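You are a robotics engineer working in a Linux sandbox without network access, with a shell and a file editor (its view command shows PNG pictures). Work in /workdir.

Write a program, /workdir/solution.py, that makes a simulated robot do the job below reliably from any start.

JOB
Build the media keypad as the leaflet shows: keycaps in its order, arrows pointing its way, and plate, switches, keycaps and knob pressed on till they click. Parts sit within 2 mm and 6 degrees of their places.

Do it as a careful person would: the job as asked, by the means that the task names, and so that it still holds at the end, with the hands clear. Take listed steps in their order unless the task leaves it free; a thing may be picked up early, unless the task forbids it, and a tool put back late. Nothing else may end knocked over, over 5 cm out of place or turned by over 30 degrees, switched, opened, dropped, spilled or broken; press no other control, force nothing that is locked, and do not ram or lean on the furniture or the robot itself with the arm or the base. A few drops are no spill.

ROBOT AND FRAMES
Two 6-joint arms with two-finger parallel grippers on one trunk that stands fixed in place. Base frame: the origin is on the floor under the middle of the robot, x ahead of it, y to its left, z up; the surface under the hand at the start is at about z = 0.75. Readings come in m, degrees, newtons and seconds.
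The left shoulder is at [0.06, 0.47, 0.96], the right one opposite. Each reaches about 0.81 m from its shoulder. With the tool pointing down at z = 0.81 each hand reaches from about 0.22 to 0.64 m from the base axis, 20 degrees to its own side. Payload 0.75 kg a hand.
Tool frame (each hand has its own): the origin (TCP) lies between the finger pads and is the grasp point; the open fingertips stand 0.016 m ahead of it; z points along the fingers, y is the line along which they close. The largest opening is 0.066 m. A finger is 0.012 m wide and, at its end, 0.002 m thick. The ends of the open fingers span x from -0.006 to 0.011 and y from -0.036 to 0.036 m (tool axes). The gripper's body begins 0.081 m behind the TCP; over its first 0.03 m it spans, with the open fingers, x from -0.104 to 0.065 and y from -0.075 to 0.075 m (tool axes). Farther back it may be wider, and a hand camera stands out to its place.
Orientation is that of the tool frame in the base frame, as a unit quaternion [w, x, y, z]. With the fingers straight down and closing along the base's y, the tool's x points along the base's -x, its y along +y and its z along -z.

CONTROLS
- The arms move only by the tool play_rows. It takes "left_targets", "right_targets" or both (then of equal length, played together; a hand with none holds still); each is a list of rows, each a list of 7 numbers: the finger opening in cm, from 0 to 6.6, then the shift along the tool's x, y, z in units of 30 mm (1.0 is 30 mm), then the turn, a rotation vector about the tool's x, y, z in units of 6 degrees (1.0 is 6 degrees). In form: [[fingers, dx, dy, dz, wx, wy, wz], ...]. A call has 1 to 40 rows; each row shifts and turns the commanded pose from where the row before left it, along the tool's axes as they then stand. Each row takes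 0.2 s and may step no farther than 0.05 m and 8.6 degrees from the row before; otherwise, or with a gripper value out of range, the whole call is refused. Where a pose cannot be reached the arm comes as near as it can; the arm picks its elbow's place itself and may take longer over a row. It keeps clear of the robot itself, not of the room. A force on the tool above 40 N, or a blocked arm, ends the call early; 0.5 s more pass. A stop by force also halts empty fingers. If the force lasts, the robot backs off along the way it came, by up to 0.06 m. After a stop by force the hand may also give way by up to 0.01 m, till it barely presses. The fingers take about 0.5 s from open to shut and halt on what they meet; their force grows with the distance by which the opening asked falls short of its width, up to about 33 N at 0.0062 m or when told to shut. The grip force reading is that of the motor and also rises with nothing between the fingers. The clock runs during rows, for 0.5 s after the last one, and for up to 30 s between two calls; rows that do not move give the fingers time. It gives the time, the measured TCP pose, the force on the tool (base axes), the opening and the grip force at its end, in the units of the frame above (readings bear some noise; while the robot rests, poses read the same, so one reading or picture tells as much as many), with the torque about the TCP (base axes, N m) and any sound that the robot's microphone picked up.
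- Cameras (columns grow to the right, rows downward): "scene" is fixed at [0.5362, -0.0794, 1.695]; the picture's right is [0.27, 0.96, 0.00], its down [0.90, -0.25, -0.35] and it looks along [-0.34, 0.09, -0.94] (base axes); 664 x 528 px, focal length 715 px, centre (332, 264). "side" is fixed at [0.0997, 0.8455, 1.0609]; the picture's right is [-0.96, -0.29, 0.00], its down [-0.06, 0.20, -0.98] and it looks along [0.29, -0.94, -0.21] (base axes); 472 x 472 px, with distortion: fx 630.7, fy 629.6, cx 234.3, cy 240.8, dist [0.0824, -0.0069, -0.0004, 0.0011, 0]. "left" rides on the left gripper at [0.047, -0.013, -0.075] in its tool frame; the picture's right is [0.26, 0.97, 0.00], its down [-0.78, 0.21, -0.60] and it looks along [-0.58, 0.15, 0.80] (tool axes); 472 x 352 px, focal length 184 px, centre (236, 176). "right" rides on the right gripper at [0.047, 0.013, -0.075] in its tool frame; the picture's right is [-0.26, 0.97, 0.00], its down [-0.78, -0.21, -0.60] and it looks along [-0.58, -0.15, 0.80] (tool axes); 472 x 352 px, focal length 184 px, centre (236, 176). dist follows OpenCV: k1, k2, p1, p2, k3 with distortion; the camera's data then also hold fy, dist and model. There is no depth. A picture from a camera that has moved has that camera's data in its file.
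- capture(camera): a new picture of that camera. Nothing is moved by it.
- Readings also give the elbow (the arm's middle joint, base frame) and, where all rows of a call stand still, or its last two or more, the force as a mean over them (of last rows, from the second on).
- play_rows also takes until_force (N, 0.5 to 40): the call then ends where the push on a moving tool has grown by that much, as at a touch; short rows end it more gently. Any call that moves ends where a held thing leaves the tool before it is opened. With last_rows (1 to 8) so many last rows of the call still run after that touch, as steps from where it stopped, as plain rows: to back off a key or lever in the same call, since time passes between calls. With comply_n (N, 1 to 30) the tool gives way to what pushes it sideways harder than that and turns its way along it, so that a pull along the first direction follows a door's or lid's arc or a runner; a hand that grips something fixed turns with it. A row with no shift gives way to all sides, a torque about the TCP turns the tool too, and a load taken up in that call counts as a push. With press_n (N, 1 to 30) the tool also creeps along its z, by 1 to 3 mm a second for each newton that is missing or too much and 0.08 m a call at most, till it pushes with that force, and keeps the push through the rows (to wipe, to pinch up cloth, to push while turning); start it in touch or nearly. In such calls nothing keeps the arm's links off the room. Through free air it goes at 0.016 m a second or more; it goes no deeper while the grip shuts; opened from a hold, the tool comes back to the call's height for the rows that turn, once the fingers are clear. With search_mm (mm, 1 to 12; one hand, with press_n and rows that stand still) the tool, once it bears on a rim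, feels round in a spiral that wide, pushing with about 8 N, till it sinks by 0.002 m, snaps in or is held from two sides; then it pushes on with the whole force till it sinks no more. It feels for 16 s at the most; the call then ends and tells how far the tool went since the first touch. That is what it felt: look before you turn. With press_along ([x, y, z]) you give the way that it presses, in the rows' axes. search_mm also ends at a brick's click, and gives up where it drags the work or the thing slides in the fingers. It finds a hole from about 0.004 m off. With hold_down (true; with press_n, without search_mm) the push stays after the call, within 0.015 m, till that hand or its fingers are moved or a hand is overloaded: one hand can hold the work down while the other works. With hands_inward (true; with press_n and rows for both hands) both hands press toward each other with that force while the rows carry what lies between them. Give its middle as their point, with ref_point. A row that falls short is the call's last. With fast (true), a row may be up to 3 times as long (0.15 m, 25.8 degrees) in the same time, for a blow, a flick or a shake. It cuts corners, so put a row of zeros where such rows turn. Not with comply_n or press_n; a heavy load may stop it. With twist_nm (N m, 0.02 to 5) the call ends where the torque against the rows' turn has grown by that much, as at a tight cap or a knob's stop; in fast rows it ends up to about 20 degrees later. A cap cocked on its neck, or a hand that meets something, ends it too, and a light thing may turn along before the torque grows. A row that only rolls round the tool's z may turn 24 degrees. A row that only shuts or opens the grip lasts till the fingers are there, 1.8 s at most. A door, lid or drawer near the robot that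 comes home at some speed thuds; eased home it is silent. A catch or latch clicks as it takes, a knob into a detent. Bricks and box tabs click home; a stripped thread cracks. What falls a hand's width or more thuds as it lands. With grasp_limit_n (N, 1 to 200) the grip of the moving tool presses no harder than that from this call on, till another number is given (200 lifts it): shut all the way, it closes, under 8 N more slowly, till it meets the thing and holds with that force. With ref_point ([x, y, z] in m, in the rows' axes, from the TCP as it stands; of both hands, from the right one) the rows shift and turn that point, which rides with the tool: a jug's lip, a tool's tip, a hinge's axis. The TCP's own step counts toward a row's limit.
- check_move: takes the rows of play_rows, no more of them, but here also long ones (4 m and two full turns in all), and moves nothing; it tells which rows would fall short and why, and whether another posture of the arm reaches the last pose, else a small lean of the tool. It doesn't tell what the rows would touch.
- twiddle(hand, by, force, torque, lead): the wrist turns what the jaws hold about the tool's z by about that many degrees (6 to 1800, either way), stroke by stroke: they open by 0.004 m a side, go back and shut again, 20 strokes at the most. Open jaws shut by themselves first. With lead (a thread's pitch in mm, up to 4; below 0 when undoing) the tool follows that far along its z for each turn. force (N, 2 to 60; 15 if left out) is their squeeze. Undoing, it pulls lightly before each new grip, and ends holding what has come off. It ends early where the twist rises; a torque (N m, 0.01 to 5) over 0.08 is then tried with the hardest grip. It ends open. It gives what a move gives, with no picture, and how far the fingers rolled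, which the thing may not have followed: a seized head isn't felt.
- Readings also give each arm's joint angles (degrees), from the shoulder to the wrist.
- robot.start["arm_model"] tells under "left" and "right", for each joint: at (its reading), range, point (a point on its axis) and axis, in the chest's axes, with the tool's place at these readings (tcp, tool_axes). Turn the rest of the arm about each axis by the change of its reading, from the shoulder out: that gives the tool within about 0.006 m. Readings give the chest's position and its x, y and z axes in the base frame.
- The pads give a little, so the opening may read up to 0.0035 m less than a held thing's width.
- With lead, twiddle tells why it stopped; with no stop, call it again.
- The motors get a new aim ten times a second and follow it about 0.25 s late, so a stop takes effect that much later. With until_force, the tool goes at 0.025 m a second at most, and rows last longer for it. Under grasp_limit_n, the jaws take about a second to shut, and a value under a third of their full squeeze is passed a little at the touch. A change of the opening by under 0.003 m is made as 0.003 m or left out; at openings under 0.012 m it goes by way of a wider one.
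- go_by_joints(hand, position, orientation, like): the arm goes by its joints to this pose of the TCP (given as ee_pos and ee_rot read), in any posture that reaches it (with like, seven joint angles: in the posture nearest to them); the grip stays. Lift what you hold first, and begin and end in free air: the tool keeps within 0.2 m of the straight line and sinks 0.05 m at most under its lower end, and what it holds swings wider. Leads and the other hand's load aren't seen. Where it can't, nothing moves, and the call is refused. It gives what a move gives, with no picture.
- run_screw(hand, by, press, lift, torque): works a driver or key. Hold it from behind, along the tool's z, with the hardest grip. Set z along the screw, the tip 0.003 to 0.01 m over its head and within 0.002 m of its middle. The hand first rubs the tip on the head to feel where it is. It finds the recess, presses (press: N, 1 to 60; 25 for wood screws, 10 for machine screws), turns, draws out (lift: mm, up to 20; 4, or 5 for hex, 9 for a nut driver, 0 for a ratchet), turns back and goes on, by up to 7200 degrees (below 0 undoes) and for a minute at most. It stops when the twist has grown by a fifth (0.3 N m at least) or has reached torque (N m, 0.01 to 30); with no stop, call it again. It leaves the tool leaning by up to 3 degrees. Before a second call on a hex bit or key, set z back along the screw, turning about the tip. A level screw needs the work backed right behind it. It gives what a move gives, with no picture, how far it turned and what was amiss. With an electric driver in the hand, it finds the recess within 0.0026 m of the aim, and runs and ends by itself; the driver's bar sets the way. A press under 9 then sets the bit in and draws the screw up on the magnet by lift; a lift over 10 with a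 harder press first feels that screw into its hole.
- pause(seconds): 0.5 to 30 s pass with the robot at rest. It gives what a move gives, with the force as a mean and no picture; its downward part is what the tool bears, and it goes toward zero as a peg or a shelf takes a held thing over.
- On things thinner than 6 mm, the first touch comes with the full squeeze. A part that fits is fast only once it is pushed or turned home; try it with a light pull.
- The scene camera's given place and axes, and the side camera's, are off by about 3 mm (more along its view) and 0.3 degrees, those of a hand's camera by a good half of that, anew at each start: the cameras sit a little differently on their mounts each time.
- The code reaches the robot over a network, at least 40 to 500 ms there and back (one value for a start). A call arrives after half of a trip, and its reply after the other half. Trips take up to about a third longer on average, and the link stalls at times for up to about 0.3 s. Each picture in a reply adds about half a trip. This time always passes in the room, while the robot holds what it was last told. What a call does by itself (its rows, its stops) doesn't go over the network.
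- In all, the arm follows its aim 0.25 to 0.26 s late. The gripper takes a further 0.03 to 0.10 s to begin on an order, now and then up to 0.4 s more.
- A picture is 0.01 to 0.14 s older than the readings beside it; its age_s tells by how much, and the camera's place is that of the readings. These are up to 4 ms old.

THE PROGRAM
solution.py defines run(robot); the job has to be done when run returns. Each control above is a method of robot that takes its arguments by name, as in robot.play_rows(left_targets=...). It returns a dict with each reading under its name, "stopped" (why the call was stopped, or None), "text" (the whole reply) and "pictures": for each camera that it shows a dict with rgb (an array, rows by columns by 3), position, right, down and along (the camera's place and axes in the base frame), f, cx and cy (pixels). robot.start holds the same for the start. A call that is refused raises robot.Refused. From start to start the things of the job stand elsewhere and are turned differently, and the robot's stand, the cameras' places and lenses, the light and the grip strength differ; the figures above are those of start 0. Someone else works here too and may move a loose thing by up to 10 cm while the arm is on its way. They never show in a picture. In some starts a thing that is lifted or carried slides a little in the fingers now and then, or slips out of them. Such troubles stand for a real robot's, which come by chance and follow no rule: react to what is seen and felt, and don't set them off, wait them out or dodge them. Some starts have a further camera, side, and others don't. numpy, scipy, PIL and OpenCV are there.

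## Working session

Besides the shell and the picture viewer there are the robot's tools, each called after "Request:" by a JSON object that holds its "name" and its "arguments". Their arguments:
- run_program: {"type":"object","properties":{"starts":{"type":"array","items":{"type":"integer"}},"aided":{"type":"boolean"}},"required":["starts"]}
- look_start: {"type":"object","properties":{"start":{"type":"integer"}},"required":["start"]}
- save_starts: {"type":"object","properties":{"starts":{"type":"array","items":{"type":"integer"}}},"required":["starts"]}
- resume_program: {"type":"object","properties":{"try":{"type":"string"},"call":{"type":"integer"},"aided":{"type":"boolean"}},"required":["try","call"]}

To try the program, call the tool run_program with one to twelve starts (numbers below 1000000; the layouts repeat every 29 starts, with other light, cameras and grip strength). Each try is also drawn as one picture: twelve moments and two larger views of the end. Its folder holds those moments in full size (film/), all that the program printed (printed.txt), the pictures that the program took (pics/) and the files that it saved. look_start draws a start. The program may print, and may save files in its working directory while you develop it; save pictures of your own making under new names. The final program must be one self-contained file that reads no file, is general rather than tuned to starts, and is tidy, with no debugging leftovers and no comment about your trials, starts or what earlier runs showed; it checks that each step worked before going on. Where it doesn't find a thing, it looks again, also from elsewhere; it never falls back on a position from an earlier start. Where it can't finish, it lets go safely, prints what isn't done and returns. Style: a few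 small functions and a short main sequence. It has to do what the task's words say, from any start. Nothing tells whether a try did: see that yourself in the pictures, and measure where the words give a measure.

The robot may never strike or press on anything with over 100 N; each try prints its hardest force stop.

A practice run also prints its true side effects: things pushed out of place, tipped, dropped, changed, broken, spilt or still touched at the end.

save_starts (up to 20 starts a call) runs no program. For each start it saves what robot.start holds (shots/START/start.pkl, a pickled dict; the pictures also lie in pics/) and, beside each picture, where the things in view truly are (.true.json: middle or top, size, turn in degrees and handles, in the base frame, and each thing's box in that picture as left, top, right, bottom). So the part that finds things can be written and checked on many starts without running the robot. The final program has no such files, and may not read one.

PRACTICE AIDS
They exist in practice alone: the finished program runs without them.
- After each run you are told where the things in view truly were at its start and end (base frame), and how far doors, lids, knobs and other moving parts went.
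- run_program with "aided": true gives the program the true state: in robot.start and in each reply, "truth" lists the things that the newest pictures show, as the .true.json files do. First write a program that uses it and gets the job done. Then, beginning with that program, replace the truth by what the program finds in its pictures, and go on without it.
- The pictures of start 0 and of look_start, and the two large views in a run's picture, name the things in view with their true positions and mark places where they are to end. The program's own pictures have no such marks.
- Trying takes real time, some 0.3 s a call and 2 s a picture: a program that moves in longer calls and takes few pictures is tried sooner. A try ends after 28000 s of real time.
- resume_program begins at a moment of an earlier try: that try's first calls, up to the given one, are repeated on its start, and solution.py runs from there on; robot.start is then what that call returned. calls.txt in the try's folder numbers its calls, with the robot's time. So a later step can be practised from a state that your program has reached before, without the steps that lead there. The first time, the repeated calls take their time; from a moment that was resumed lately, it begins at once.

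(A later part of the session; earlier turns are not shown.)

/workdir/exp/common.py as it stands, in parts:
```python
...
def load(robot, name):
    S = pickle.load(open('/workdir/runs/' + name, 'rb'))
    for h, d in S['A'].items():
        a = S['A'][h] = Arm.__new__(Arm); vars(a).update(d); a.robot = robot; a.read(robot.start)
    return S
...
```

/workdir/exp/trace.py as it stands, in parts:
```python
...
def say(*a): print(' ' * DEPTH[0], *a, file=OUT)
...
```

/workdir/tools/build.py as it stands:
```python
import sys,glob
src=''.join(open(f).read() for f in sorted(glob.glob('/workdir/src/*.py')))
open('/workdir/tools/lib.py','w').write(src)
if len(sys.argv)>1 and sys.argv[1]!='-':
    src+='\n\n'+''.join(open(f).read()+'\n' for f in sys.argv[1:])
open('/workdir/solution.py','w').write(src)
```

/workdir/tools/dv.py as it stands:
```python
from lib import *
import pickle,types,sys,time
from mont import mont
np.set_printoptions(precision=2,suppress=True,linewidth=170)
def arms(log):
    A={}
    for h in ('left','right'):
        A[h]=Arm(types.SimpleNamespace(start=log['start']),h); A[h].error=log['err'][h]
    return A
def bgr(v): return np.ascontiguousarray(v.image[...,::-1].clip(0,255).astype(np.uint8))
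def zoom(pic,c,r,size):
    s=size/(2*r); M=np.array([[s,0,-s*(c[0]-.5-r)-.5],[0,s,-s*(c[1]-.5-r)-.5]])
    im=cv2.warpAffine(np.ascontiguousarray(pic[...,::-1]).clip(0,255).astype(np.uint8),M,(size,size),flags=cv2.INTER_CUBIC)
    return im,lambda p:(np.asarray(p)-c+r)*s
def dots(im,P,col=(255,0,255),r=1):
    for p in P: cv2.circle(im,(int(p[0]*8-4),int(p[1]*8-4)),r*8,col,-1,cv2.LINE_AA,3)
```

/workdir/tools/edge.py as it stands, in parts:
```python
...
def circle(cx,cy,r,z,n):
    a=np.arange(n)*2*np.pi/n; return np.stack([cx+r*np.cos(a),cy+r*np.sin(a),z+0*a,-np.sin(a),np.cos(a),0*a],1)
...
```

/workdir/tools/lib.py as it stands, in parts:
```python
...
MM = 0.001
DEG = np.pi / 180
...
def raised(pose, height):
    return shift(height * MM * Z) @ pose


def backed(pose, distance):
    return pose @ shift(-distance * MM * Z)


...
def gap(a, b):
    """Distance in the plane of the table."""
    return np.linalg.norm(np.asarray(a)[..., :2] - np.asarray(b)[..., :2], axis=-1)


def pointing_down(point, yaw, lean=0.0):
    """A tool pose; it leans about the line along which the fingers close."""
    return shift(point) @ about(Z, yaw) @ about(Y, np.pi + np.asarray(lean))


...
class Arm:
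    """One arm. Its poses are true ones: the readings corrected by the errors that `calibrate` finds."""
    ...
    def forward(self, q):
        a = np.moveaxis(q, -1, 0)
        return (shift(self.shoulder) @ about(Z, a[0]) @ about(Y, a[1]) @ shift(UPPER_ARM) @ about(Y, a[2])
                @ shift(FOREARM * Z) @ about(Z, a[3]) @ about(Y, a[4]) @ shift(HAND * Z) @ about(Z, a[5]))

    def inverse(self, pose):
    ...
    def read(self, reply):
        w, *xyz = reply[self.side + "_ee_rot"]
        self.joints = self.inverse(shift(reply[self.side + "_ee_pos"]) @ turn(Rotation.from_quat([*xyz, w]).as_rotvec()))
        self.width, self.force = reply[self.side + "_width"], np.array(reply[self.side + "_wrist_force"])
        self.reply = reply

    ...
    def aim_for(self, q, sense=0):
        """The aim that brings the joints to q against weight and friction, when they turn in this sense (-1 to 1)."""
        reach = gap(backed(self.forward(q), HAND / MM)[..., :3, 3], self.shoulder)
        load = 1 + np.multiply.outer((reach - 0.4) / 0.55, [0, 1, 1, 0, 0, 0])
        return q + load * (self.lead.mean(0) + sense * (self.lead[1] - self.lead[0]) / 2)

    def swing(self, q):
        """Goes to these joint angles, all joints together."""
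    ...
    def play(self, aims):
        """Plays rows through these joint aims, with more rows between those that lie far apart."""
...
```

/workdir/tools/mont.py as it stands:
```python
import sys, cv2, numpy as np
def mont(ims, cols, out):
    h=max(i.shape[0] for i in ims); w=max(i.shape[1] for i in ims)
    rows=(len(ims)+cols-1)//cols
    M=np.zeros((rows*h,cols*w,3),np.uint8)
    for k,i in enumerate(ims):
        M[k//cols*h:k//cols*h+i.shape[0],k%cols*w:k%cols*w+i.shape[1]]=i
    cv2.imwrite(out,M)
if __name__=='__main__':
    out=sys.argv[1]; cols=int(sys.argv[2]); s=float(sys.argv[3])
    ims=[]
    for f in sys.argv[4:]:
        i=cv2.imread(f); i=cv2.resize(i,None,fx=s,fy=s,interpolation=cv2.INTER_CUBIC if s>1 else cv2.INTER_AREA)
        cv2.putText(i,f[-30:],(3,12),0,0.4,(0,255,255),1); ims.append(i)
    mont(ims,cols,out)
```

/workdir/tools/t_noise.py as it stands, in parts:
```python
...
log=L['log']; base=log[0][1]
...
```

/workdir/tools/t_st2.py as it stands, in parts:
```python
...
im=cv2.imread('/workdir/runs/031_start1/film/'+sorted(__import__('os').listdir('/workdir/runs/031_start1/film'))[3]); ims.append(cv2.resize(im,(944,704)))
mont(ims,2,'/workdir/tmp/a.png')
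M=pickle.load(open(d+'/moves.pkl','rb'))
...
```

```bash
cd /workdir/tools && cat > t_mv4.py <<'E'
from dv import *
import glob
rows=[]
for d in sorted(glob.glob('/workdir/runs/031*')):
    M=pickle.load(open(d+'/moves.pkl','rb')); S=pickle.load(open(sorted(glob.glob(d+'/ck*'))[0],'rb'))
    a=Arm.__new__(Arm); vars(a).update(S['arms'][0])
    for i,m in enumerate(M):
        side,n,tag,touch,before,aim0,goal,aim,q,lead,F,w=m
        if side!='left': continue
        reach=gap(backed(a.forward(q),200)[:3,3],a.shoulder)
        rows.append(dict(run=d[-7:],n=n,tag=tag,touch=touch,b=before/DEG,a0=aim0/DEG,g=goal/DEG,a=aim/DEG,q=q/DEG,lead=lead/DEG,reach=reach,F=F,err=(a.forward(q)-a.forward(goal))[:3,3]/MM))
pickle.dump(rows,open('/workdir/tmp/mv.pkl','wb'))
for r in rows:
    if r['run'].endswith('t19') and (310<r['n']<330 or 455<r['n']<468) or r['run'].endswith('start7') and 1281<r['n']<1292:
        print(r['n'],'r%.2f'%r['reach'],'want',(r['g']-r['b'])[:3],'did',(r['q']-r['b'])[:3],'daim',(r['a']-r['a0'])[:3],'lag',(r['a']-r['q'])[:3],'err',r['err'].round(1))
E
python3 t_mv4.py
```

```text
319 r0.56 want [-0.21 -0.15  1.  ] did [-0.43 -0.01  0.59] daim [-0.36 -0.16  1.08] lag [-0.12 -2.47  0.83] err [-1.  -1.3  0.7]
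322 r0.56 want [0.31 0.88 0.64] did [0.2  0.99 0.84] daim [0.78 2.74 0.64] lag [ 0.49 -0.57  0.38] err [-1.4 -0.  -2. ]
323 r0.57 want [ 0.11  0.07 -0.13] did [ 0.14  0.38 -1.01] daim [ 0.03 -0.19 -1.29] lag [ 0.39 -1.14  0.1 ] err [ 1.3 -1.9  1.3]
324 r0.57 want [-0.02 -0.31  0.88] did [-0.   -0.07 -0.14] daim [-0.41 -1.6   1.28] lag [-0.02 -2.66  1.51] err [ 0.8 -1.5  2.7]
325 r0.56 want [-0.02 -0.24  1.02] did [-0.04 -0.01  0.62] daim [ 0.01 -0.09  0.26] lag [ 0.04 -2.75  1.15] err [ 0.5 -0.9 -0.3]
326 r0.56 want [0.01 0.83 0.7 ] did [0.01 1.16 1.08] daim [0.1  3.07 0.46] lag [ 0.12 -0.83  0.54] err [-0.9  0.5 -5. ]
327 r0.56 want [ 0.   -0.32 -0.37] did [-0.   -0.48 -0.53] daim [-0.03 -2.16 -1.53] lag [ 0.09 -2.51 -0.47] err [-0.2 -0.4  2.3]
328 r0.56 want [0.01 0.15 0.16] did [-0.05 -0.15  1.91] daim [0.   2.16 1.53] lag [ 0.15 -0.2  -0.84] err [-2.   3.3 -5.6]
457 r0.57 want [-0.3   0.26  0.35] did [-0.41  0.6   0.38] daim [-0.34  1.84  0.98] lag [-0.17 -0.94  0.34] err [-2.1 -0.4 -3.5]
460 r0.56 want [0.18 0.05 0.83] did [-0.01 -0.11  1.01] daim [ 0.71 -0.06  1.05] lag [ 0.58 -1.07  0.17] err [-1.2 -1.1  0.7]
461 r0.56 want [ 0.19  0.33 -0.12] did [ 0.25  0.64 -0.34] daim [ 0.1   0.67 -0.93] lag [ 0.42 -1.04 -0.42] err [ 0.6  0.7 -1.9]
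462 r0.56 want [-0.06 -0.3   0.21] did [ 0.07 -0.7   0.78] daim [-0.6  -2.    0.92] lag [-0.25 -2.34 -0.28] err [1.1 1.3 1.1]
463 r0.56 want [-0.14  0.39 -0.56] did [-0.09  0.2   0.06] daim [-0.13  1.88 -0.84] lag [-0.3  -0.66 -1.17] err [-0.4  1.6 -1.2]
464 r0.56 want [-0.05  0.19 -0.62] did [-0.05  0.13 -0.33] daim [ 0.17  0.07 -0.26] lag [-0.08 -0.72 -1.1 ] err [-0.5  0.8 -0.8]
465 r0.56 want [-0.    1.14 -0.  ] did [0.05 1.21 0.15] daim [0.17 1.1  0.48] lag [ 0.04 -0.83 -0.78] err [-0.6  1.7 -1.5]
466 r0.57 want [-0.05 -0.08 -0.16] did [-0.03  0.06 -0.52] daim [-0.19 -1.6  -0.3 ] lag [-0.12 -2.49 -0.56] err [ 0.9 -0.4  0.5]
1283 r0.45 want [ 0.31  2.28 -0.51] did [ 0.19  1.88 -0.2 ] daim [ 0.3   2.04 -0.26] lag [ 0.36  0.23 -0.42] err [-0.1  0.1  1.8]
1286 r0.45 want [-0.05  1.39  0.32] did [-0.07  1.23  0.56] daim [-0.45  1.29  1.6 ] lag [-0.22  0.12  0.81] err [-0.3  1.5  0.3]
1287 r0.45 want [ 0.01  0.4  -0.19] did [ 0.03  0.28 -0.05] daim [ 0.22  0.29 -1.21] lag [-0.02  0.13 -0.35] err [-0.3  0.2  0.3]
1288 r0.45 want [-0.03  1.55  0.04] did [-0.04  1.53  0.38] daim [-0.15  1.48  0.76] lag [-0.14  0.07  0.03] err [-1.7  2.6 -1.2]
1289 r0.45 want [ 0.01  0.02 -0.34] did [ 0.02  0.14 -0.15] daim [ 0.12 -0.83 -0.66] lag [-0.03 -0.91 -0.47] err [-0.4  1.1 -1.7]
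1290 r0.45 want [-0.01 -0.12 -0.19] did [ 0.01 -0.71 -0.27] daim [-0.07 -1.24 -0.06] lag [-0.11 -1.44 -0.26] err [ 1.7 -1.7  5. ]
```

```bash
cd /workdir && head -30 tools/t_noise.py; for f in e10 e11 e12; do echo "--- $f"; head -22 exp/$f.py | cut -c1-160; done
```

```text
from dv import *
L=pickle.load(open('/workdir/runs/030_start8/log.pkl','rb'))
f=lambda v:' '.join('%5.2f'%x for x in v)
log=L['log']; base=log[0][1]
for name,j in(('ramp0',0),('ramp2',2)):
    print(name); R=[l for l in log if l[0]==name]
    print('aim',f([(l[1]-base)[j]/DEG for l in R])); print('q  ',f([(l[2]-base)[j]/DEG for l in R])); print('j5 ',f([(l[2]-base)[4]/DEG for l in R]))
for name in('rand0','rand1'):
    I=[i for i,l in enumerate(log) if l[0]==name]
    want=np.array([log[i][1]-log[i-1][2] for i in I])/DEG; lag=np.array([log[i][1]-log[i][2] for i in I])/DEG
    for j in range(6):
        o=np.argsort(want[:,j]); print(name,j); print('  aim-q0',f(want[o,j])); print('  aim-q1',f(lag[o,j]))
--- e10
def big(a, S, i, edges, tipz, seat):
    case, part = S['P'][0], S['P'][i]
    G = gripping(0, tipz)
    travel(a, lifted(part @ G, 45)); part, q = refine([look(a)], edges, part, (3, 3, .5, .3, .3, 1)); say('part', q, fmt(inv(S['P'][i]) @ part))
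    a.set_grip(0.062); a.slide(lifted(part @ G, 12)); a.settle(part @ G, 1 * MM); rep(a, 'down')
    a.set_grip(0, grasp_limit_n=25); rep(a, 'grip'); held = inv(a.pose) @ part
    a.slide(lifted(a.pose, 50)); rep(a, 'lift'); v = look(a, 'held')
    h2, q = refine([v], edges, a.pose @ held, (2, 1, 2, 1, 2, 1)); say('held', q, fmt(inv(a.pose @ held) @ h2)); held = inv(a.pose) @ h2
    goal = case @ shift([0, 0, seat * MM]) @ inv(held)
    travel(a, lifted(goal, 25)); a.settle(lifted(goal, 10)); look(a, 'over'); say('miss', fmt(inv(case) @ a.pose @ held))
    for d in (6, 3, 0, -2):
        a.slide(lifted(goal, d), 1.5 * MM, True); rep(a, d); say('   ', fmt(inv(case) @ a.pose @ held))
    look(a, 'placed'); a.set_grip(0.060); rep(a, 'open'); a.slide(lifted(goal, 35), touching=True); v = look(a, 'after')
    p, q = refine([v], edges, case @ shift([0, 0, seat * MM]), (2, 2, 3, 1, 1, 1)); say('after', q, fmt(inv(case) @ p))
def main(robot):
    S = setup(robot); a = S['A']['left']; case = S['P'][0]; G = gripping(0, 4)
    travel(a, lifted(case @ G, 50)); case, q = refine([look(a)], CASE_EDGES, case, (3, 3, .5, .3, .3, 1))
    a.slide(lifted(case @ G, 12)); a.settle(case @ G, MM); a.set_grip(0, grasp_limit_n=200); rep(a, 'case grip'); a.slide(lifted(a.pose, 60)); rep(a, 'up'); loo
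    case = shift([-0.05, 0.02, 0]) @ case; goal = case @ about(Z, np.pi) @ G
    travel(a, lifted(goal, 20)); a.settle(lifted(goal, 5), MM); a.slide(lifted(goal, -1), 2 * MM, True); a.set_grip(0.064); a.slide(lifted(goal, 50), touching=T
    travel(a, lifted(case @ G, 50)); case, q = refine([look(a, 'case')], CASE_EDGES, case, (3, 3, .5, .3, .3, 1)); S['P'][0] = case
    big(a, S, 1, CIRCUIT_EDGES, -3.5, 19.2); big(a, S, 2, PLATE_EDGES, 0.3, 21.5)
--- e11
def main(robot):
    S = load(robot, '022_start11/s3.pkl'); a = S['A']['left']
    t = [t for t in named(S['things'], 'keycap') if abs(t['centre'][1] - 0.051) < .002][0]
    P = S['fix'] @ truth_pose(t); P = flat(*P[:2, 3], MAT_Z, yaw_of(P))
    travel(a, lifted(P @ gripping(0, 2), 25)); P, q = refine([look(a, 'pre')], CAP_EDGES, P, (3, 3, .2, .2, .2, 3)); say('cap', q)
    G = gripping(0, 5, 42 * DEG); a.set_grip(0.032); travel(a, P @ G @ shift([0, 0, -0.03])); a.slide(P @ G @ shift([0, 0, -0.012])); a.settle(P @ G); look(a, '
    held = inv(a.pose) @ P; a.slide(lifted(a.pose, 40)); held = inhand(a, CAP_EDGES, held)
    Q = flat(0.275, 0.10, MAT_Z, -90 * DEG) @ about(Y, -94 * DEG)
    corners = np.vstack([at_height(oblong(18), 0), at_height(oblong(15.5), 9)]); Q[2, 3] += MAT_Z - carry(Q, corners)[:, 2].min()
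    goal = Q @ inv(held); say('goal lean', tilt_of(goal) / DEG, goal[2, 3], a.joints_for(goal) / DEG)
    travel(a, lifted(goal, 25)); a.slide(lifted(goal, 8)); a.settle(lifted(goal, 4)); a.slide(lifted(goal, 0), 1.5 * MM, True); rep(a, 'down', inv(goal) @ a.pos
    a.set_grip(0.028); look(a, 'side'); a.slide(a.pose @ shift([0, 0, -0.03]), touching=True); look(a, 'side'); travel(a, pointing_down([.275, .1, .80], -30 * D
--- e12
import pickle
def run(robot):
    arm = Arm(robot, 'left'); log = []
    arm.swing(arm.inverse(pointing_down([0.38, 0.15, 0.86], 0)))
    def rec(tag, pic=False):
        r = {k: v for k, v in arm.reply.items() if k.startswith('left') or k == 'time'}
        cam = camera_pose(arm.snap()[0]) if pic else None
        log.append((tag, arm.aim.copy(), arm.joints.copy(), r, cam))
    rec('start')
    for i in range(6):
        arm.play([arm.aim]); rec('still', i < 3)
    base = arm.aim.copy()
    for i in range(8):
        arm.play([base + (i % 2) * np.array([0, 0.3, 0, 0, 0, 0]) * DEG]); rec('tiny', i < 3)
    for j in range(6):
        for v in list(np.arange(0.25, 2.1, 0.25)) + list(np.arange(1.75, -1.1, -0.25)) + [0]:
            arm.play([base + v * DEG * np.eye(6)[j]]); rec('ramp%d' % j)
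    rng = np.random.default_rng(0)
    for i in range(60):
        aim = base + rng.normal(size=6) * np.array([0.6, 1.5, 1, 0.8, 0.8, 0.8]) * DEG
        arm.play(np.linspace(arm.aim, aim, 2 if i < 30 else 5)[1:]); rec('rand%d' % (i >= 30), i % 10 == 0)
    pickle.dump(dict(log=log, start={k: v for k, v in robot.start.items()}), open('log.pkl', 'wb'))
```

```bash
cd /workdir/tools && python3 t_noise.py | cut -c1-200 | head -24; python3 - <<'E'
from dv import *
L=pickle.load(open('/workdir/runs/030_start8/log.pkl','rb')); log=L['log']; base=log[0][1]
f=lambda v:' '.join('%5.2f'%x for x in v)
R=[l for l in log if l[0] in('still','tiny','ramp1')]
print('aim',f([(l[1]-base)[1]/DEG for l in R]))
for j in range(6): print('q%d '%j,f([(l[2]-base)[j]/DEG for l in R]))
print(R[-1][3])
E
```

```text
ramp0
aim  0.25  0.50  0.75  1.00  1.25  1.50  1.75  2.00  1.75  1.50  1.25  1.00  0.75  0.50  0.25  0.00 -0.25 -0.50 -0.75 -1.00  0.00
q   -0.11  0.38  0.41  0.58  0.84  1.16  1.35  1.71  1.72  1.70  1.42  1.25  1.21  0.97  0.45  0.41  0.04 -0.03 -0.28 -0.41 -0.47
j5  -0.14 -0.19  0.26  0.27  0.27 -0.02 -0.19 -0.06  0.03  0.02 -0.16 -0.27 -0.16 -0.11 -0.25  0.03  0.04  0.31  0.19 -0.02 -0.01
ramp2
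aim  0.25  0.50  0.75  1.00  1.25  1.50  1.75  2.00  1.75  1.50  1.25  1.00  0.75  0.50  0.25  0.00 -0.25 -0.50 -0.75 -1.00  0.00
q    0.56  0.82  1.25  1.21  1.44  1.51  2.21  2.31  2.21  2.29  2.11  2.07  1.80  1.49  1.17  0.95  0.57  0.25  0.25 -0.20  0.00
j5  -0.20 -0.35 -0.38 -0.20 -0.06  0.01 -0.46 -0.30  0.06  0.14  0.05  0.00 -0.07  0.05  0.01  0.07  0.15  0.15  0.01  0.16  0.04
rand0 0
  aim-q0 -1.85 -1.57 -1.46 -1.24 -1.21 -1.18 -0.88 -0.63 -0.48 -0.39 -0.38 -0.19 -0.06 -0.04  0.02  0.10  0.12  0.15  0.27  0.42  0.51  0.57  0.74  0.88  0.89  1.01  1.34  1.45  1.53  1.63
  aim-q1 -0.01 -0.36 -0.08 -0.19 -0.31 -0.50 -0.40 -0.38 -0.42 -0.18 -0.39 -0.19 -0.06  0.02  0.03  0.15  0.04  0.13  0.09  0.32  0.26  0.28  0.33  0.18  0.23  0.30  0.29  0.22 -0.02  0.22
rand0 1
  aim-q0 -3.86 -3.68 -3.26 -2.98 -2.53 -2.34 -2.17 -2.05 -1.96 -1.88 -1.64 -1.63 -1.61 -1.49 -1.45 -1.24 -1.23 -1.11 -0.50 -0.46 -0.10  0.11  0.21  0.31  0.53  0.53  0.66  0.84  2.09  2.13
  aim-q1 -1.65 -1.79 -1.80 -1.90 -1.66 -1.91 -1.73 -1.90 -1.68 -1.57 -1.62 -1.71 -1.47 -1.51 -1.44 -1.17 -1.29 -1.09 -0.44 -0.60 -0.14 -0.45 -0.21 -0.32 -0.21 -0.17 -0.11 -0.35 -0.35 -0.28
rand0 2
  aim-q0 -3.42 -2.57 -2.00 -1.95 -1.77 -1.75 -1.69 -1.67 -1.66 -1.60 -1.34 -1.25 -1.10 -0.95 -0.86 -0.75 -0.75 -0.70 -0.60 -0.55 -0.29 -0.14 -0.12  0.14  0.23  0.29  0.45  0.83  1.10  2.35
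  aim-q1 -1.01 -1.19 -1.14 -1.25 -1.24 -1.31 -1.23 -1.11 -1.17 -0.76 -0.96 -1.19 -1.05 -0.94 -0.86 -0.88 -0.58 -0.65 -0.65 -0.65 -0.33 -0.21 -0.63 -0.34 -0.37 -0.58 -0.23 -0.40 -0.21 -0.00
rand0 3
  aim-q0 -1.70 -1.66 -1.49 -1.37 -1.17 -1.11 -0.99 -0.91 -0.67 -0.62 -0.58 -0.51 -0.20 -0.01  0.06  0.08  0.19  0.33  0.50  0.69  0.85  0.90  0.92  0.99  1.20  1.55  1.57  1.70  1.72  1.78
  aim-q1 -0.12 -0.18 -0.20 -0.18 -0.04 -0.37 -0.19  0.02 -0.12  0.12 -0.02 -0.20  0.14 -0.01  0.04  0.09 -0.08  0.11  0.14  0.24  0.02 -0.00  0.45  0.16  0.36  0.28 -0.01  0.25  0.17  0.46
rand0 4
  aim-q0 -2.07 -0.96 -0.94 -0.91 -0.74 -0.71 -0.55 -0.51 -0.41 -0.40 -0.29 -0.24 -0.04  0.04  0.09  0.16  0.17  0.28  0.42  0.55  0.58  0.64  0.66  0.66  0.77  0.95  1.01  1.30  2.03  2.34
  aim-q1 -0.26  0.17  0.00  0.09  0.32 -0.09  0.04  0.07 -0.00 -0.01  0.22  0.23 -0.15 -0.17  0.60  0.11  0.18  0.27  0.22  0.26 -0.05  0.16  0.08  0.21  0.47  0.50  0.22  0.26  0.41  0.62
rand0 5
aim  0.00  0.00  0.00  0.00  0.00  0.00  0.00  0.30  0.00  0.30  0.00  0.30  0.00  0.30  0.25  0.50  0.75  1.00  1.25  1.50  1.75  2.00  1.75  1.50  1.25  1.00  0.75  0.50  0.25  0.00 -0.25 -0.50 -0.75 -1.00  0.00
q0  -0.19 -0.18 -0.18 -0.18 -0.17 -0.16 -0.17 -0.15 -0.13 -0.19 -0.11 -0.14 -0.12 -0.11 -0.23 -0.17 -0.23 -0.22 -0.17 -0.17 -0.18 -0.16 -0.15 -0.16 -0.16 -0.15 -0.10 -0.10 -0.14 -0.19 -0.14 -0.10 -0.09 -0.12 -0.16
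q1   0.41  0.42  0.41  0.53  0.53  0.53  0.53  0.76  0.71  0.72  0.72  0.78  0.81  0.83  0.81  0.83  1.14  1.40  1.72  1.99  2.19  2.53  2.58  2.66  2.63  2.61  2.60  2.48  2.11  1.86  1.53  1.37  0.91  0.92  0.91
q2   0.04  0.08  0.13 -0.01  0.01  0.05  0.08  0.25  0.33  0.52  0.54  0.47  0.43  0.42  0.43  0.48  0.44  0.42  0.35  0.36  0.46  0.40  0.40  0.26  0.29  0.31  0.28  0.34  0.42  0.37  0.43  0.46  0.51  0.46  0.45
q3  -0.09 -0.09 -0.09 -0.09 -0.09 -0.09 -0.09 -0.09  0.00  0.19 -0.18 -0.09  0.00  0.00  0.00 -0.09  0.00 -0.00 -0.00 -0.00  0.09  0.09 -0.10 -0.10 -0.10 -0.10 -0.19 -0.19 -0.09 -0.00 -0.09 -0.09 -0.18 -0.09 -0.09
q4   0.28  0.24  0.20  0.38  0.35  0.32  0.29 -0.11 -0.06 -0.10  0.04 -0.19 -0.11 -0.28  0.06 -0.26 -0.27 -0.20 -0.12 -0.08 -0.29 -0.25 -0.14  0.24 -0.08  0.09  0.21  0.09 -0.01  0.04 -0.26 -0.12 -0.11  0.00 -0.15
q5  -0.21 -0.20 -0.20 -0.20 -0.19 -0.18 -0.19 -0.17 -0.20 -0.34 -0.08 -0.05 -0.07 -0.07  0.05  0.15  0.05  0.06  0.11  0.11  0.06 -0.15 -0.17 -0.18 -0.18 -0.17 -0.08 -0.07 -0.16 -0.26 -0.16 -0.12 -0.07 -0.15 -0.18
{'time': 47.3, 'left_ee_pos': [0.3799, 0.1482, 0.8617], 'left_ee_rot': [0.002, -0.001, 1.0, -0.003], 'left_wrist_force': [0.9, -1.3, -0.1], 'left_wrist_torque': [0.17, 0.09, 0.09], 'left_width': 0.066, 'left_grasp_force': 0.2, 'left_joint angles': [45.1, 26.5, 0.0, 91.4, 0.2, 61.7, 45.0], 'left_elbow': [0.1919, 0.3371, 1.2021], "left joints allow a turn about the tool's z of": [220.0, -130.0]}
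```

```bash
cd /workdir/tools && python3 - <<'E'
from dv import *
R=pickle.load(open('/workdir/tmp/mv.pkl','rb'))
F=[r for r in R if not r['touch']]
el=np.array([r['g'][2] for r in F]); re=np.array([r['reach'] for r in F]); E=np.array([r['err'] for r in F]); big=np.array([abs(r['g']-r['b'])[:3].max() for r in F])
for lo,hi in((28,45),(45,55),(55,65),(65,75),(75,90),(90,110),(110,170)):
    for nm,mm in(('small',big<.7),('big',big>=.7)):
        m=(el>=lo)&(el<hi)&mm
        if m.sum()>3: print(lo,hi,nm,m.sum(),'reach %.2f'%re[m].mean(),'xy rms %.2f'%np.sqrt((E[m,:2]**2).sum(1).mean()),'z mean %.2f sd %.2f'%(E[m,2].mean(),E[m,2].std()), '>3mm %.2f'%(np.linalg.norm(E[m],axis=1)>3).mean())
print()
for j in (0,1,2,4):
  for lo,hi in((28,55),(55,70),(70,90),(90,170)):
    s=''
    for sg in(-1,1):
        m=np.array([sg*(r['q']-r['b'])[j]>.35 and sg*(r['g']-r['b'])[j]>.2 and lo<=r['g'][2]<hi for r in F])
        lag=np.array([(r['a']-r['q'])[j] for r in F])[m]; miss=np.array([(r['g']-r['q'])[j] for r in F])[m]; run=np.array([r['run'] for r in F])[m]
        res=np.concatenate([lag[run==u]-lag[run==u].mean() for u in set(run)]) if m.any() else lag
        s+=' | n%4d lag %.2f sd %.2f (within run %.2f) miss %.2f sd %.2f'%(m.sum(),lag.mean(),lag.std(),res.std(),miss.mean(),miss.std())
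    print(j,lo,hi,s)
E
```

```text
28 45 small 6 reach 0.59 xy rms 2.69 z mean -0.91 sd 4.13 >3mm 0.83
28 45 big 4 reach 0.59 xy rms 2.19 z mean -0.44 sd 4.21 >3mm 0.75
45 55 small 44 reach 0.57 xy rms 2.12 z mean 0.44 sd 2.69 >3mm 0.43
45 55 big 34 reach 0.57 xy rms 3.18 z mean 0.61 sd 4.00 >3mm 0.56
55 65 small 196 reach 0.55 xy rms 1.29 z mean -0.08 sd 1.65 >3mm 0.11
55 65 big 71 reach 0.55 xy rms 1.58 z mean -0.47 sd 1.79 >3mm 0.21
65 75 small 266 reach 0.53 xy rms 1.48 z mean 0.26 sd 1.79 >3mm 0.12
65 75 big 75 reach 0.53 xy rms 1.99 z mean 0.40 sd 2.37 >3mm 0.33
75 90 small 220 reach 0.48 xy rms 1.62 z mean 0.45 sd 2.16 >3mm 0.18
75 90 big 101 reach 0.49 xy rms 2.06 z mean -0.59 sd 1.70 >3mm 0.28
90 110 small 272 reach 0.45 xy rms 1.63 z mean 0.28 sd 1.87 >3mm 0.10
90 110 big 143 reach 0.44 xy rms 3.15 z mean 3.01 sd 8.69 >3mm 0.29
110 170 small 113 reach 0.35 xy rms 1.19 z mean 0.20 sd 0.96 >3mm 0.05
110 170 big 52 reach 0.34 xy rms 1.73 z mean 0.63 sd 0.92 >3mm 0.10

0 28 55  | n   6 lag -0.16 sd 0.13 (within run 0.10) miss 0.28 sd 0.34 | n   5 lag 0.23 sd 0.04 (within run 0.04) miss -0.16 sd 0.04
0 55 70  | n  15 lag -0.32 sd 0.15 (within run 0.13) miss 0.13 sd 0.09 | n  26 lag 0.22 sd 0.13 (within run 0.10) miss -0.08 sd 0.07
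0 70 90  | n  49 lag -0.53 sd 0.30 (within run 0.18) miss 0.15 sd 0.13 | n  25 lag 0.11 sd 0.30 (within run 0.28) miss -0.10 sd 0.13
0 90 170  | n  59 lag -0.60 sd 0.46 (within run 0.38) miss 0.05 sd 0.19 | n  39 lag 0.17 sd 0.40 (within run 0.35) miss -0.14 sd 0.33
1 28 55  | n  11 lag -2.19 sd 0.67 (within run 0.34) miss 0.12 sd 0.21 | n  21 lag -0.27 sd 0.60 (within run 0.42) miss -0.32 sd 0.24
1 55 70  | n  31 lag -1.88 sd 0.43 (within run 0.26) miss 0.24 sd 0.29 | n 111 lag -0.06 sd 0.47 (within run 0.31) miss -0.10 sd 0.25
1 70 90  | n  21 lag -0.86 sd 1.25 (within run 0.67) miss 0.42 sd 0.37 | n 160 lag 0.65 sd 0.76 (within run 0.43) miss -0.05 sd 0.20
1 90 170  | n  12 lag -1.65 sd 0.28 (within run 0.25) miss 0.21 sd 0.22 | n 211 lag 0.31 sd 1.09 (within run 1.01) miss 0.10 sd 0.60
2 28 55  | n  13 lag -0.51 sd 1.00 (within run 0.65) miss 0.47 sd 0.77 | n  32 lag 0.95 sd 1.19 (within run 1.07) miss 0.15 sd 0.59
2 55 70  | n  98 lag -0.67 sd 0.40 (within run 0.38) miss 0.21 sd 0.37 | n 113 lag 0.26 sd 0.47 (within run 0.42) miss -0.13 sd 0.35
2 70 90  | n  60 lag -0.63 sd 0.59 (within run 0.34) miss 0.12 sd 0.29 | n 103 lag 0.16 sd 0.59 (within run 0.39) miss -0.15 sd 0.28
2 90 170  | n  61 lag -0.39 sd 0.58 (within run 0.46) miss 0.13 sd 0.25 | n 115 lag 0.30 sd 0.49 (within run 0.45) miss -0.15 sd 0.34
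4 28 55  | n  44 lag -0.56 sd 0.49 (within run 0.46) miss -0.15 sd 0.46 | n   6 lag -0.29 sd 0.16 (within run 0.10) miss -0.56 sd 0.35
4 55 70  | n 149 lag -0.13 sd 0.47 (within run 0.38) miss 0.08 sd 0.30 | n  52 lag -0.01 sd 0.39 (within run 0.37) miss -0.16 sd 0.26
4 70 90  | n 138 lag 0.06 sd 0.30 (within run 0.26) miss 0.18 sd 0.27 | n  40 lag 0.12 sd 0.28 (within run 0.22) miss -0.12 sd 0.24
4 90 170  | n 228 lag -0.18 sd 0.45 (within run 0.44) miss 0.07 sd 0.46 | n  52 lag 0.11 sd 0.28 (within run 0.26) miss -0.14 sd 0.22
```

```bash
cd /workdir/tools && cat > t_mv5.py <<'E'
from dv import *
R=pickle.load(open('/workdir/tmp/mv.pkl','rb'))
ims=[]
for run in sys.argv[1:]:
  F=[r for r in R if not r['touch'] and r['run'].endswith(run)][:260]
  for j in (0,1,2,4):
    im=np.full((300,900,3),255,np.uint8); Yp=lambda v:int(150-v*50)
    for v in range(-2,3): cv2.line(im,(0,Yp(v)),(900,Yp(v)),(200,200,200) if v else (0,0,0))
    for i,r in enumerate(F):
        x=int(i*900/len(F)); d=(r['q']-r['b'])[j]; lag=(r['a']-r['q'])[j]
        col=(0,0,255) if d>.2 else (255,0,0) if d<-.2 else (170,170,170)
        cv2.circle(im,(x,Yp(lag)),2,col,-1)
        for k in (0,1): cv2.circle(im,(x,Yp(r['lead'][k][j]*(1+(r['reach']-.4)/.55*(j in(1,2))))),1,(0,160,0),-1)
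        cv2.circle(im,(x,int(300-(r['reach']-.3)*150)),1,(0,0,0),-1)
    cv2.putText(im,f'{run} j{j}',(3,14),0,.5,(0,0,0)); ims.append(im)
n=len(ims)//2
mont([ims[i+k*n] for i in range(n) for k in (0,1)],2,'/workdir/tmp/a.png')
E
python3 t_mv5.py t16 t21
```

```text
(no output)
```

View /workdir/tmp/a.png

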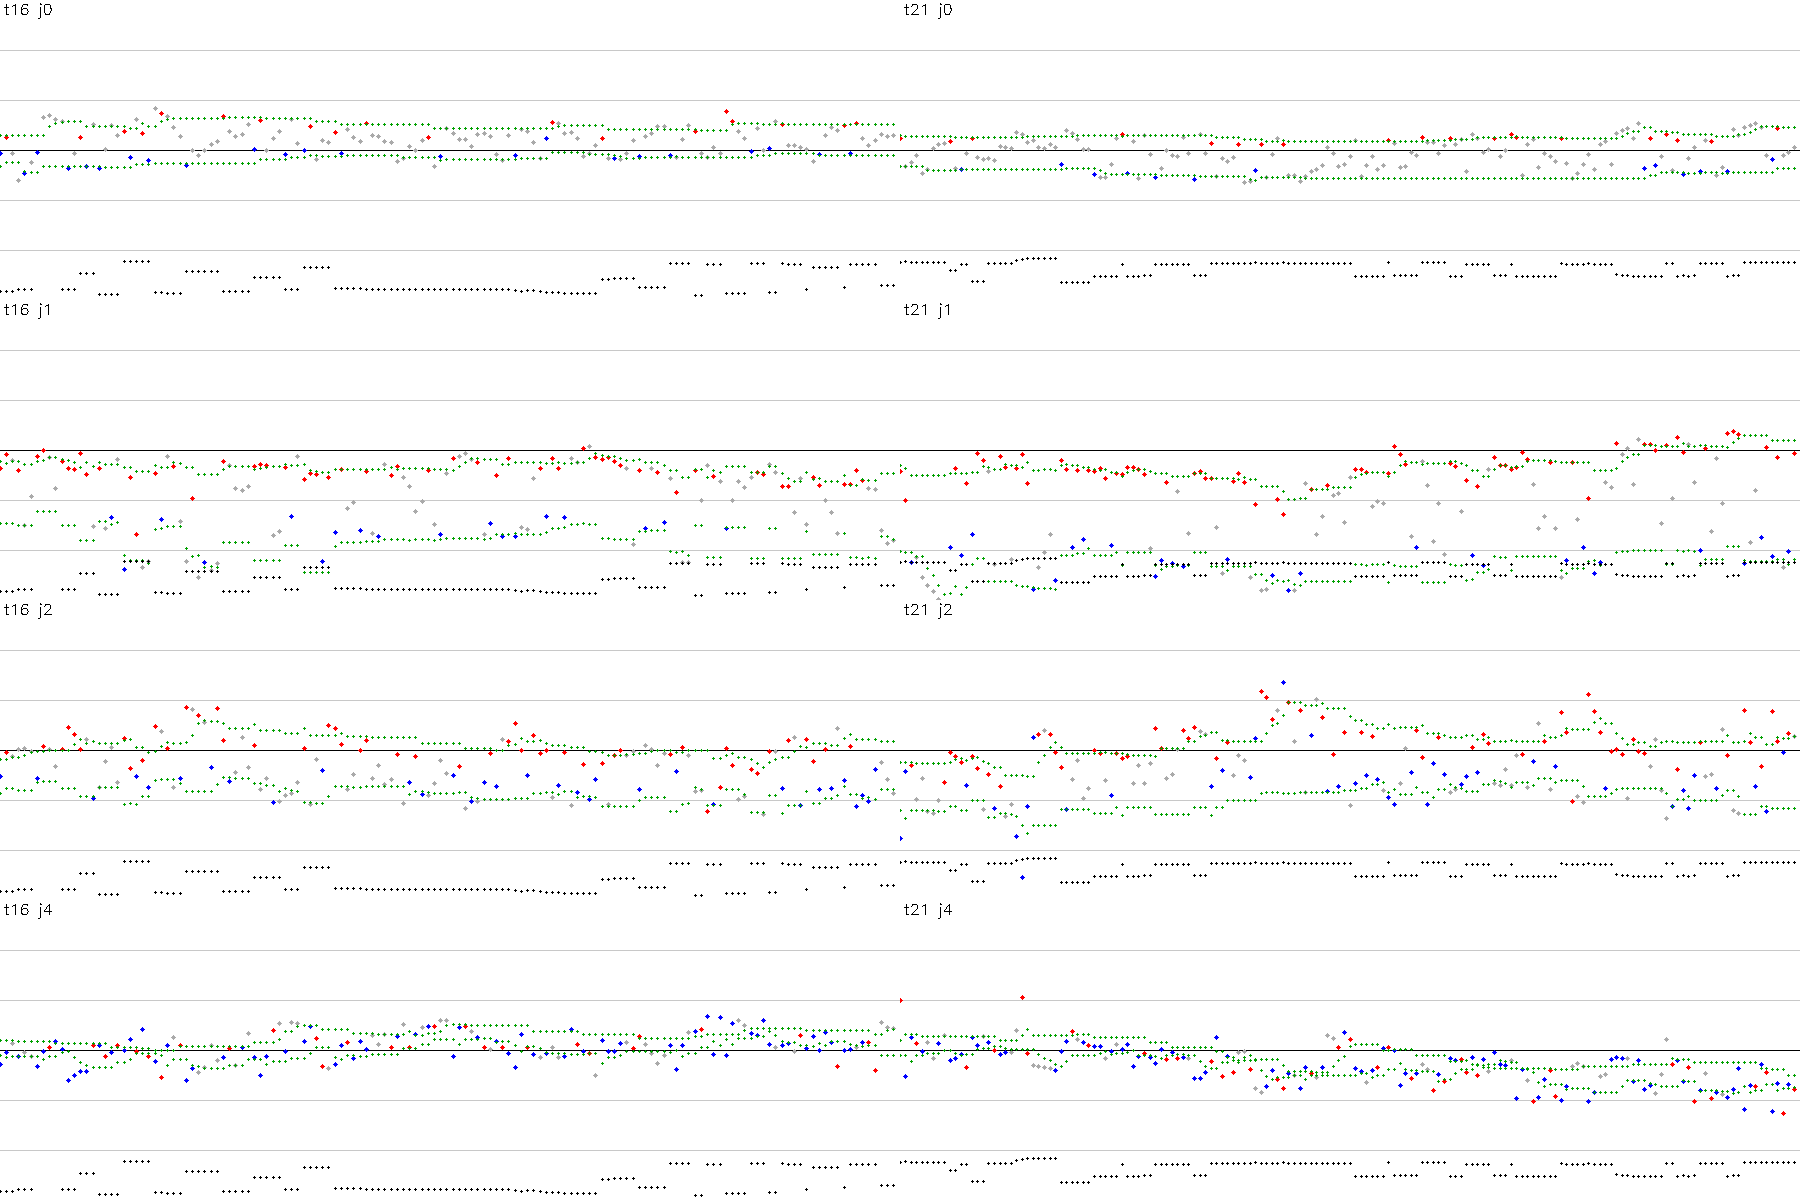

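```bash
cd /workdir && cat > exp/e14.py <<'E'
def run(robot):
    np.set_printoptions(precision=2, suppress=True, linewidth=200)
    arm = Arm(robot, 'left'); A = pointing_down([0.38, 0.15, 0.86], 0); qa = arm.inverse(A)
    out = open('out.txt', 'w'); say = lambda *a: print(*a, file=out, flush=True)
    def probe(tag, n=6):
        r = []
        for _ in range(n):
            arm.play(arm.aim_for(np.array([arm.inverse(raised(A, h)) for h in (20, 30, 30, 25, 20, 15, 10, 5, 0)])))
            r.append(np.r_[(arm.forward(arm.joints)[:3, 3] - A[:3, 3]) / MM, (arm.joints - qa) / DEG])
        say(tag, np.mean(r, 0), 'sd', np.std(r, 0))
    arm.swing(qa); say(arm.reply['text']); probe('fresh'); say(arm.reply['text'])
    say(robot.check_move(left_targets=[[6.6, 0.123456, 0, 0, 0, 0, 0]])['text'])
    for i in range(3): arm.read(robot.play_rows(left_targets=[[6.6, 0.004, 0, 0, 0, 0, 0]] * 40))
    probe('after 120 x 0.004 in x (14.4 mm)'); arm.swing(qa); probe('resync')
    for i in range(6): arm.read(robot.play_rows(left_targets=[[6.6, 0.0004, 0, 0, 0, 0, 0.004]] * 40))
    probe('after 240 x 0.0004 in x (2.9 mm), 5.8 deg'); arm.swing(qa); probe('resync')
    rng = np.random.default_rng(0)
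    for k in range(3):
        for i in range(12):
            arm.play([arm.inverse(pointing_down([rng.uniform(.3, .42), rng.uniform(.1, .4), rng.uniform(.95, 1)], rng.uniform(-2.5, .5), rng.uniform(-.3, .3)))])
        arm.play([arm.inverse(raised(A, 40))]); probe('after travel %d' % k)
    arm.swing(qa); probe('resync')
    for i in range(8): arm.read(robot.play_rows(left_targets=[[6.6, 0, 0, 0.1 * (-1) ** j, 0, 0, 0] for j in range(40)]))
    probe('after 320 exact rows')
E
python3 tools/build.py exp/e14.py
```

```text
(no output)
```

Request:
{"name": "run_program", "arguments": {"starts": [8]}}

```text
start 8: the program ran to its end; ended at 390 s after 121 calls; force stops 0; side effects: none; picture: runs/034_start8/film.png
truly, at the start (base frame, m): keypad case middle [0.306, 0.196, 0.774], turned -162.0 degrees; keypad circuit board middle [0.375, 0.35, 0.779], turned -90.0 degrees; switch plate middle [0.285, 0.351, 0.771], turned -90.0 degrees; key switch middle [0.406, 0.105, 0.768], turned -66.0 degrees; key switch middle [0.237, 0.072, 0.768], turned 155.0 degrees; key switch middle [0.323, 0.123, 0.768], turned -108.0 degrees; key switch middle [0.36, -0.121, 0.768], turned -45.0 degrees; key switch middle [0.43, -0.055, 0.768], turned -45.0 degrees; keycap middle [0.359, 0.053, 0.765], turned 158.0 degrees; keycap middle [0.228, -0.092, 0.765], turned -178.0 degrees; keycap middle [0.37, -0.006, 0.765], turned 89.0 degrees; keycap middle [0.411, 0.042, 0.765], turned 180.0 degrees; keycap middle [0.272, 0.126, 0.765], turned 83.0 degrees; knurled knob middle [0.265, -0.136, 0.769], turned 34.0 degrees; project board middle [0.329, 0.156, 0.759], turned -90.0 degrees; precision screwdriver middle [0.573, -0.121, 0.756], turned -6.0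 degrees
truly, at the end (base frame, m): keypad case middle [0.306, 0.196, 0.774], turned -162.0 degrees; keypad circuit board middle [0.375, 0.35, 0.779], turned -90.0 degrees; switch plate middle [0.285, 0.351, 0.771], turned -90.0 degrees; key switch middle [0.406, 0.105, 0.768], turned -66.0 degrees; key switch middle [0.237, 0.072, 0.768], turned 155.0 degrees; key switch middle [0.323, 0.123, 0.768], turned -108.0 degrees; key switch middle [0.36, -0.121, 0.768], turned -45.0 degrees; key switch middle [0.43, -0.055, 0.768], turned -45.0 degrees; keycap middle [0.359, 0.053, 0.765], turned 158.0 degrees; keycap middle [0.228, -0.092, 0.765], turned -178.0 degrees; keycap middle [0.37, -0.006, 0.765], turned 89.0 degrees; keycap middle [0.411, 0.042, 0.765], turned 180.0 degrees; keycap middle [0.272, 0.126, 0.765], turned 83.0 degrees; knurled knob middle [0.265, -0.136, 0.769], turned 34.0 degrees; project board middle [0.329, 0.156, 0.759], turned -90.0 degrees; leaflet middle [0.568, 0.16, 0.883], turned -90.0 degrees
```

```bash
cd /workdir && cat runs/034_start8/out.txt | cut -c1-220; head -5 runs/034_start8/calls.txt | cut -c1-300
```

```text
time: 1.5
left_ee_pos: [0.3814, 0.1462, 0.8684]
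left_ee_rot: [0.005, -0.001, 1.0, -0.005]
left_wrist_force: [1.0, -1.8, 4.0]
left_wrist_torque: [0.09, 0.05, 0.05]
left_width: 0.066
left_grasp_force: 0.1
left_joint angles: [45.2, 26.1, 0.0, 90.7, 0.0, 62.4, 45.2]
left_elbow: [0.1909, 0.3381, 1.203]
right_ee_pos: [0.3473, -0.0521, 0.971]
right_ee_rot: [-0.007, -0.005, 1.0, -0.01]
right_wrist_force: [-1.6, -2.0, -1.5]
right_wrist_torque: [0.09, -0.05, -0.02]
right_width: 0.066
right_grasp_force: 0.0
right_joint angles: [55.5, 32.7, 0.0, 59.1, 0.1, 89.6, 55.0]
right_elbow: [0.18, -0.2948, 1.18]
chest position: [0.0001, -0.0001, 0.96]
chest axes: [[1.0, 0.0, 0.0], [0.0, 1.0, 0.0], [0.0, 0.0, 1.0]]
fresh [ 2.08 -3.57  8.   -0.1  -0.55 -0.78 -0.09  0.44 -0.17] sd [0.55 0.11 0.21 0.04 0.08 0.13 0.   0.06 0.04]
time: 15.9
left_ee_pos: [0.3826, 0.1464, 0.8677]
left_ee_rot: [0.005, -0.001, 1.0, -0.006]
left_wrist_force: [0.7, -0.8, 3.3]
left_wrist_torque: [0.13, 0.07, 0.02]
left_width: 0.066
left_grasp_force: 0.1
left_joint angles: [45.0, 26.2, 0.0, 90.6, 0.1, 62.3, 45.0]
left_elbow: [0.1909, 0.3379, 1.2029]
right_ee_pos: [0.3474, -0.052, 0.9713]
right_ee_rot: [-0.007, -0.005, 1.0, -0.01]
right_wrist_force: [-1.1, -0.2, -0.2]
right_wrist_torque: [0.05, -0.06, 0.0]
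right_width: 0.066
right_grasp_force: 0.0
right_joint angles: [55.5, 32.7, 0.0, 59.0, 0.1, 89.6, 55.0]
right_elbow: [0.18, -0.2948, 1.18]
left joints allow a turn about the tool's z of: [220.0, -130.0]
chest position: [0.0001, -0.0001, 0.96]
chest axes: [[1.0, 0.0, 0.0], [0.0, 1.0, 0.0], [0.0, 0.0, 1.0]]
every row is in reach
after 120 x 0.004 in x (14.4 mm) [-8.32 -1.43  8.5  -0.82 -2.11  1.73 -0.15 -0.56 -0.86] sd [0.27 0.24 0.4  0.02 0.11 0.1  0.03 0.06 0.03]
resync [ 1.93 -3.52  8.18 -0.07 -0.62 -0.7  -0.18  0.37 -0.14] sd [0.18 0.22 0.42 0.02 0.1  0.11 0.   0.09 0.04]
after 240 x 0.0004 in x (2.9 mm), 5.8 deg [ 2.55 -2.82  8.57  0.01 -0.56 -0.89 -0.08  0.68  4.51] sd [0.3  0.33 0.21 0.01 0.11 0.16 0.04 0.1  0.03]
resync [ 3.02 -2.27  8.22  0.03 -0.72 -0.54  0.11  0.19 -0.02] sd [0.28 0.24 0.4  0.01 0.06 0.1  0.03 0.08 0.02]
after travel 0 [ 3.33 -1.12  9.08  0.22 -0.67 -0.82 -0.05  0.79 -0.05] sd [0.31 0.32 0.39 0.03 0.08 0.17 0.05 0.14 0.06]
after travel 1 [ 2.63 -1.87  9.65  0.02 -0.91 -0.52  0.12  0.41 -0.17] sd [0.11 0.17 0.39 0.01 0.03 0.11 0.04 0.18 0.07]
after travel 2 [ 1.82 -2.9  10.15 -0.06 -0.85 -0.74 -0.09  0.69 -0.17] sd [0.29 0.2  0.53 0.02 0.06 0.1  0.   0.1  0.07]
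resync [ 2.12 -2.62  8.37 -0.01 -0.69 -0.62 -0.09  0.42 -0.08] sd [0.29 0.44 0.57 0.02 0.13 0.12 0.   0.05 0.02]
after 320 exact rows [ 3.05 -2.75  8.65  0.1  -0.64 -0.77 -0.18  0.44  0.07] sd [0.17 0.19 0.39 0.01 0.03 0.09 0.   0.08 0.01]
1 1.5 s go_by_joints
2 3.9 s play_rows
3 6.3 s play_rows
4 8.7 s play_rows
5 11.1 s play_rows
```

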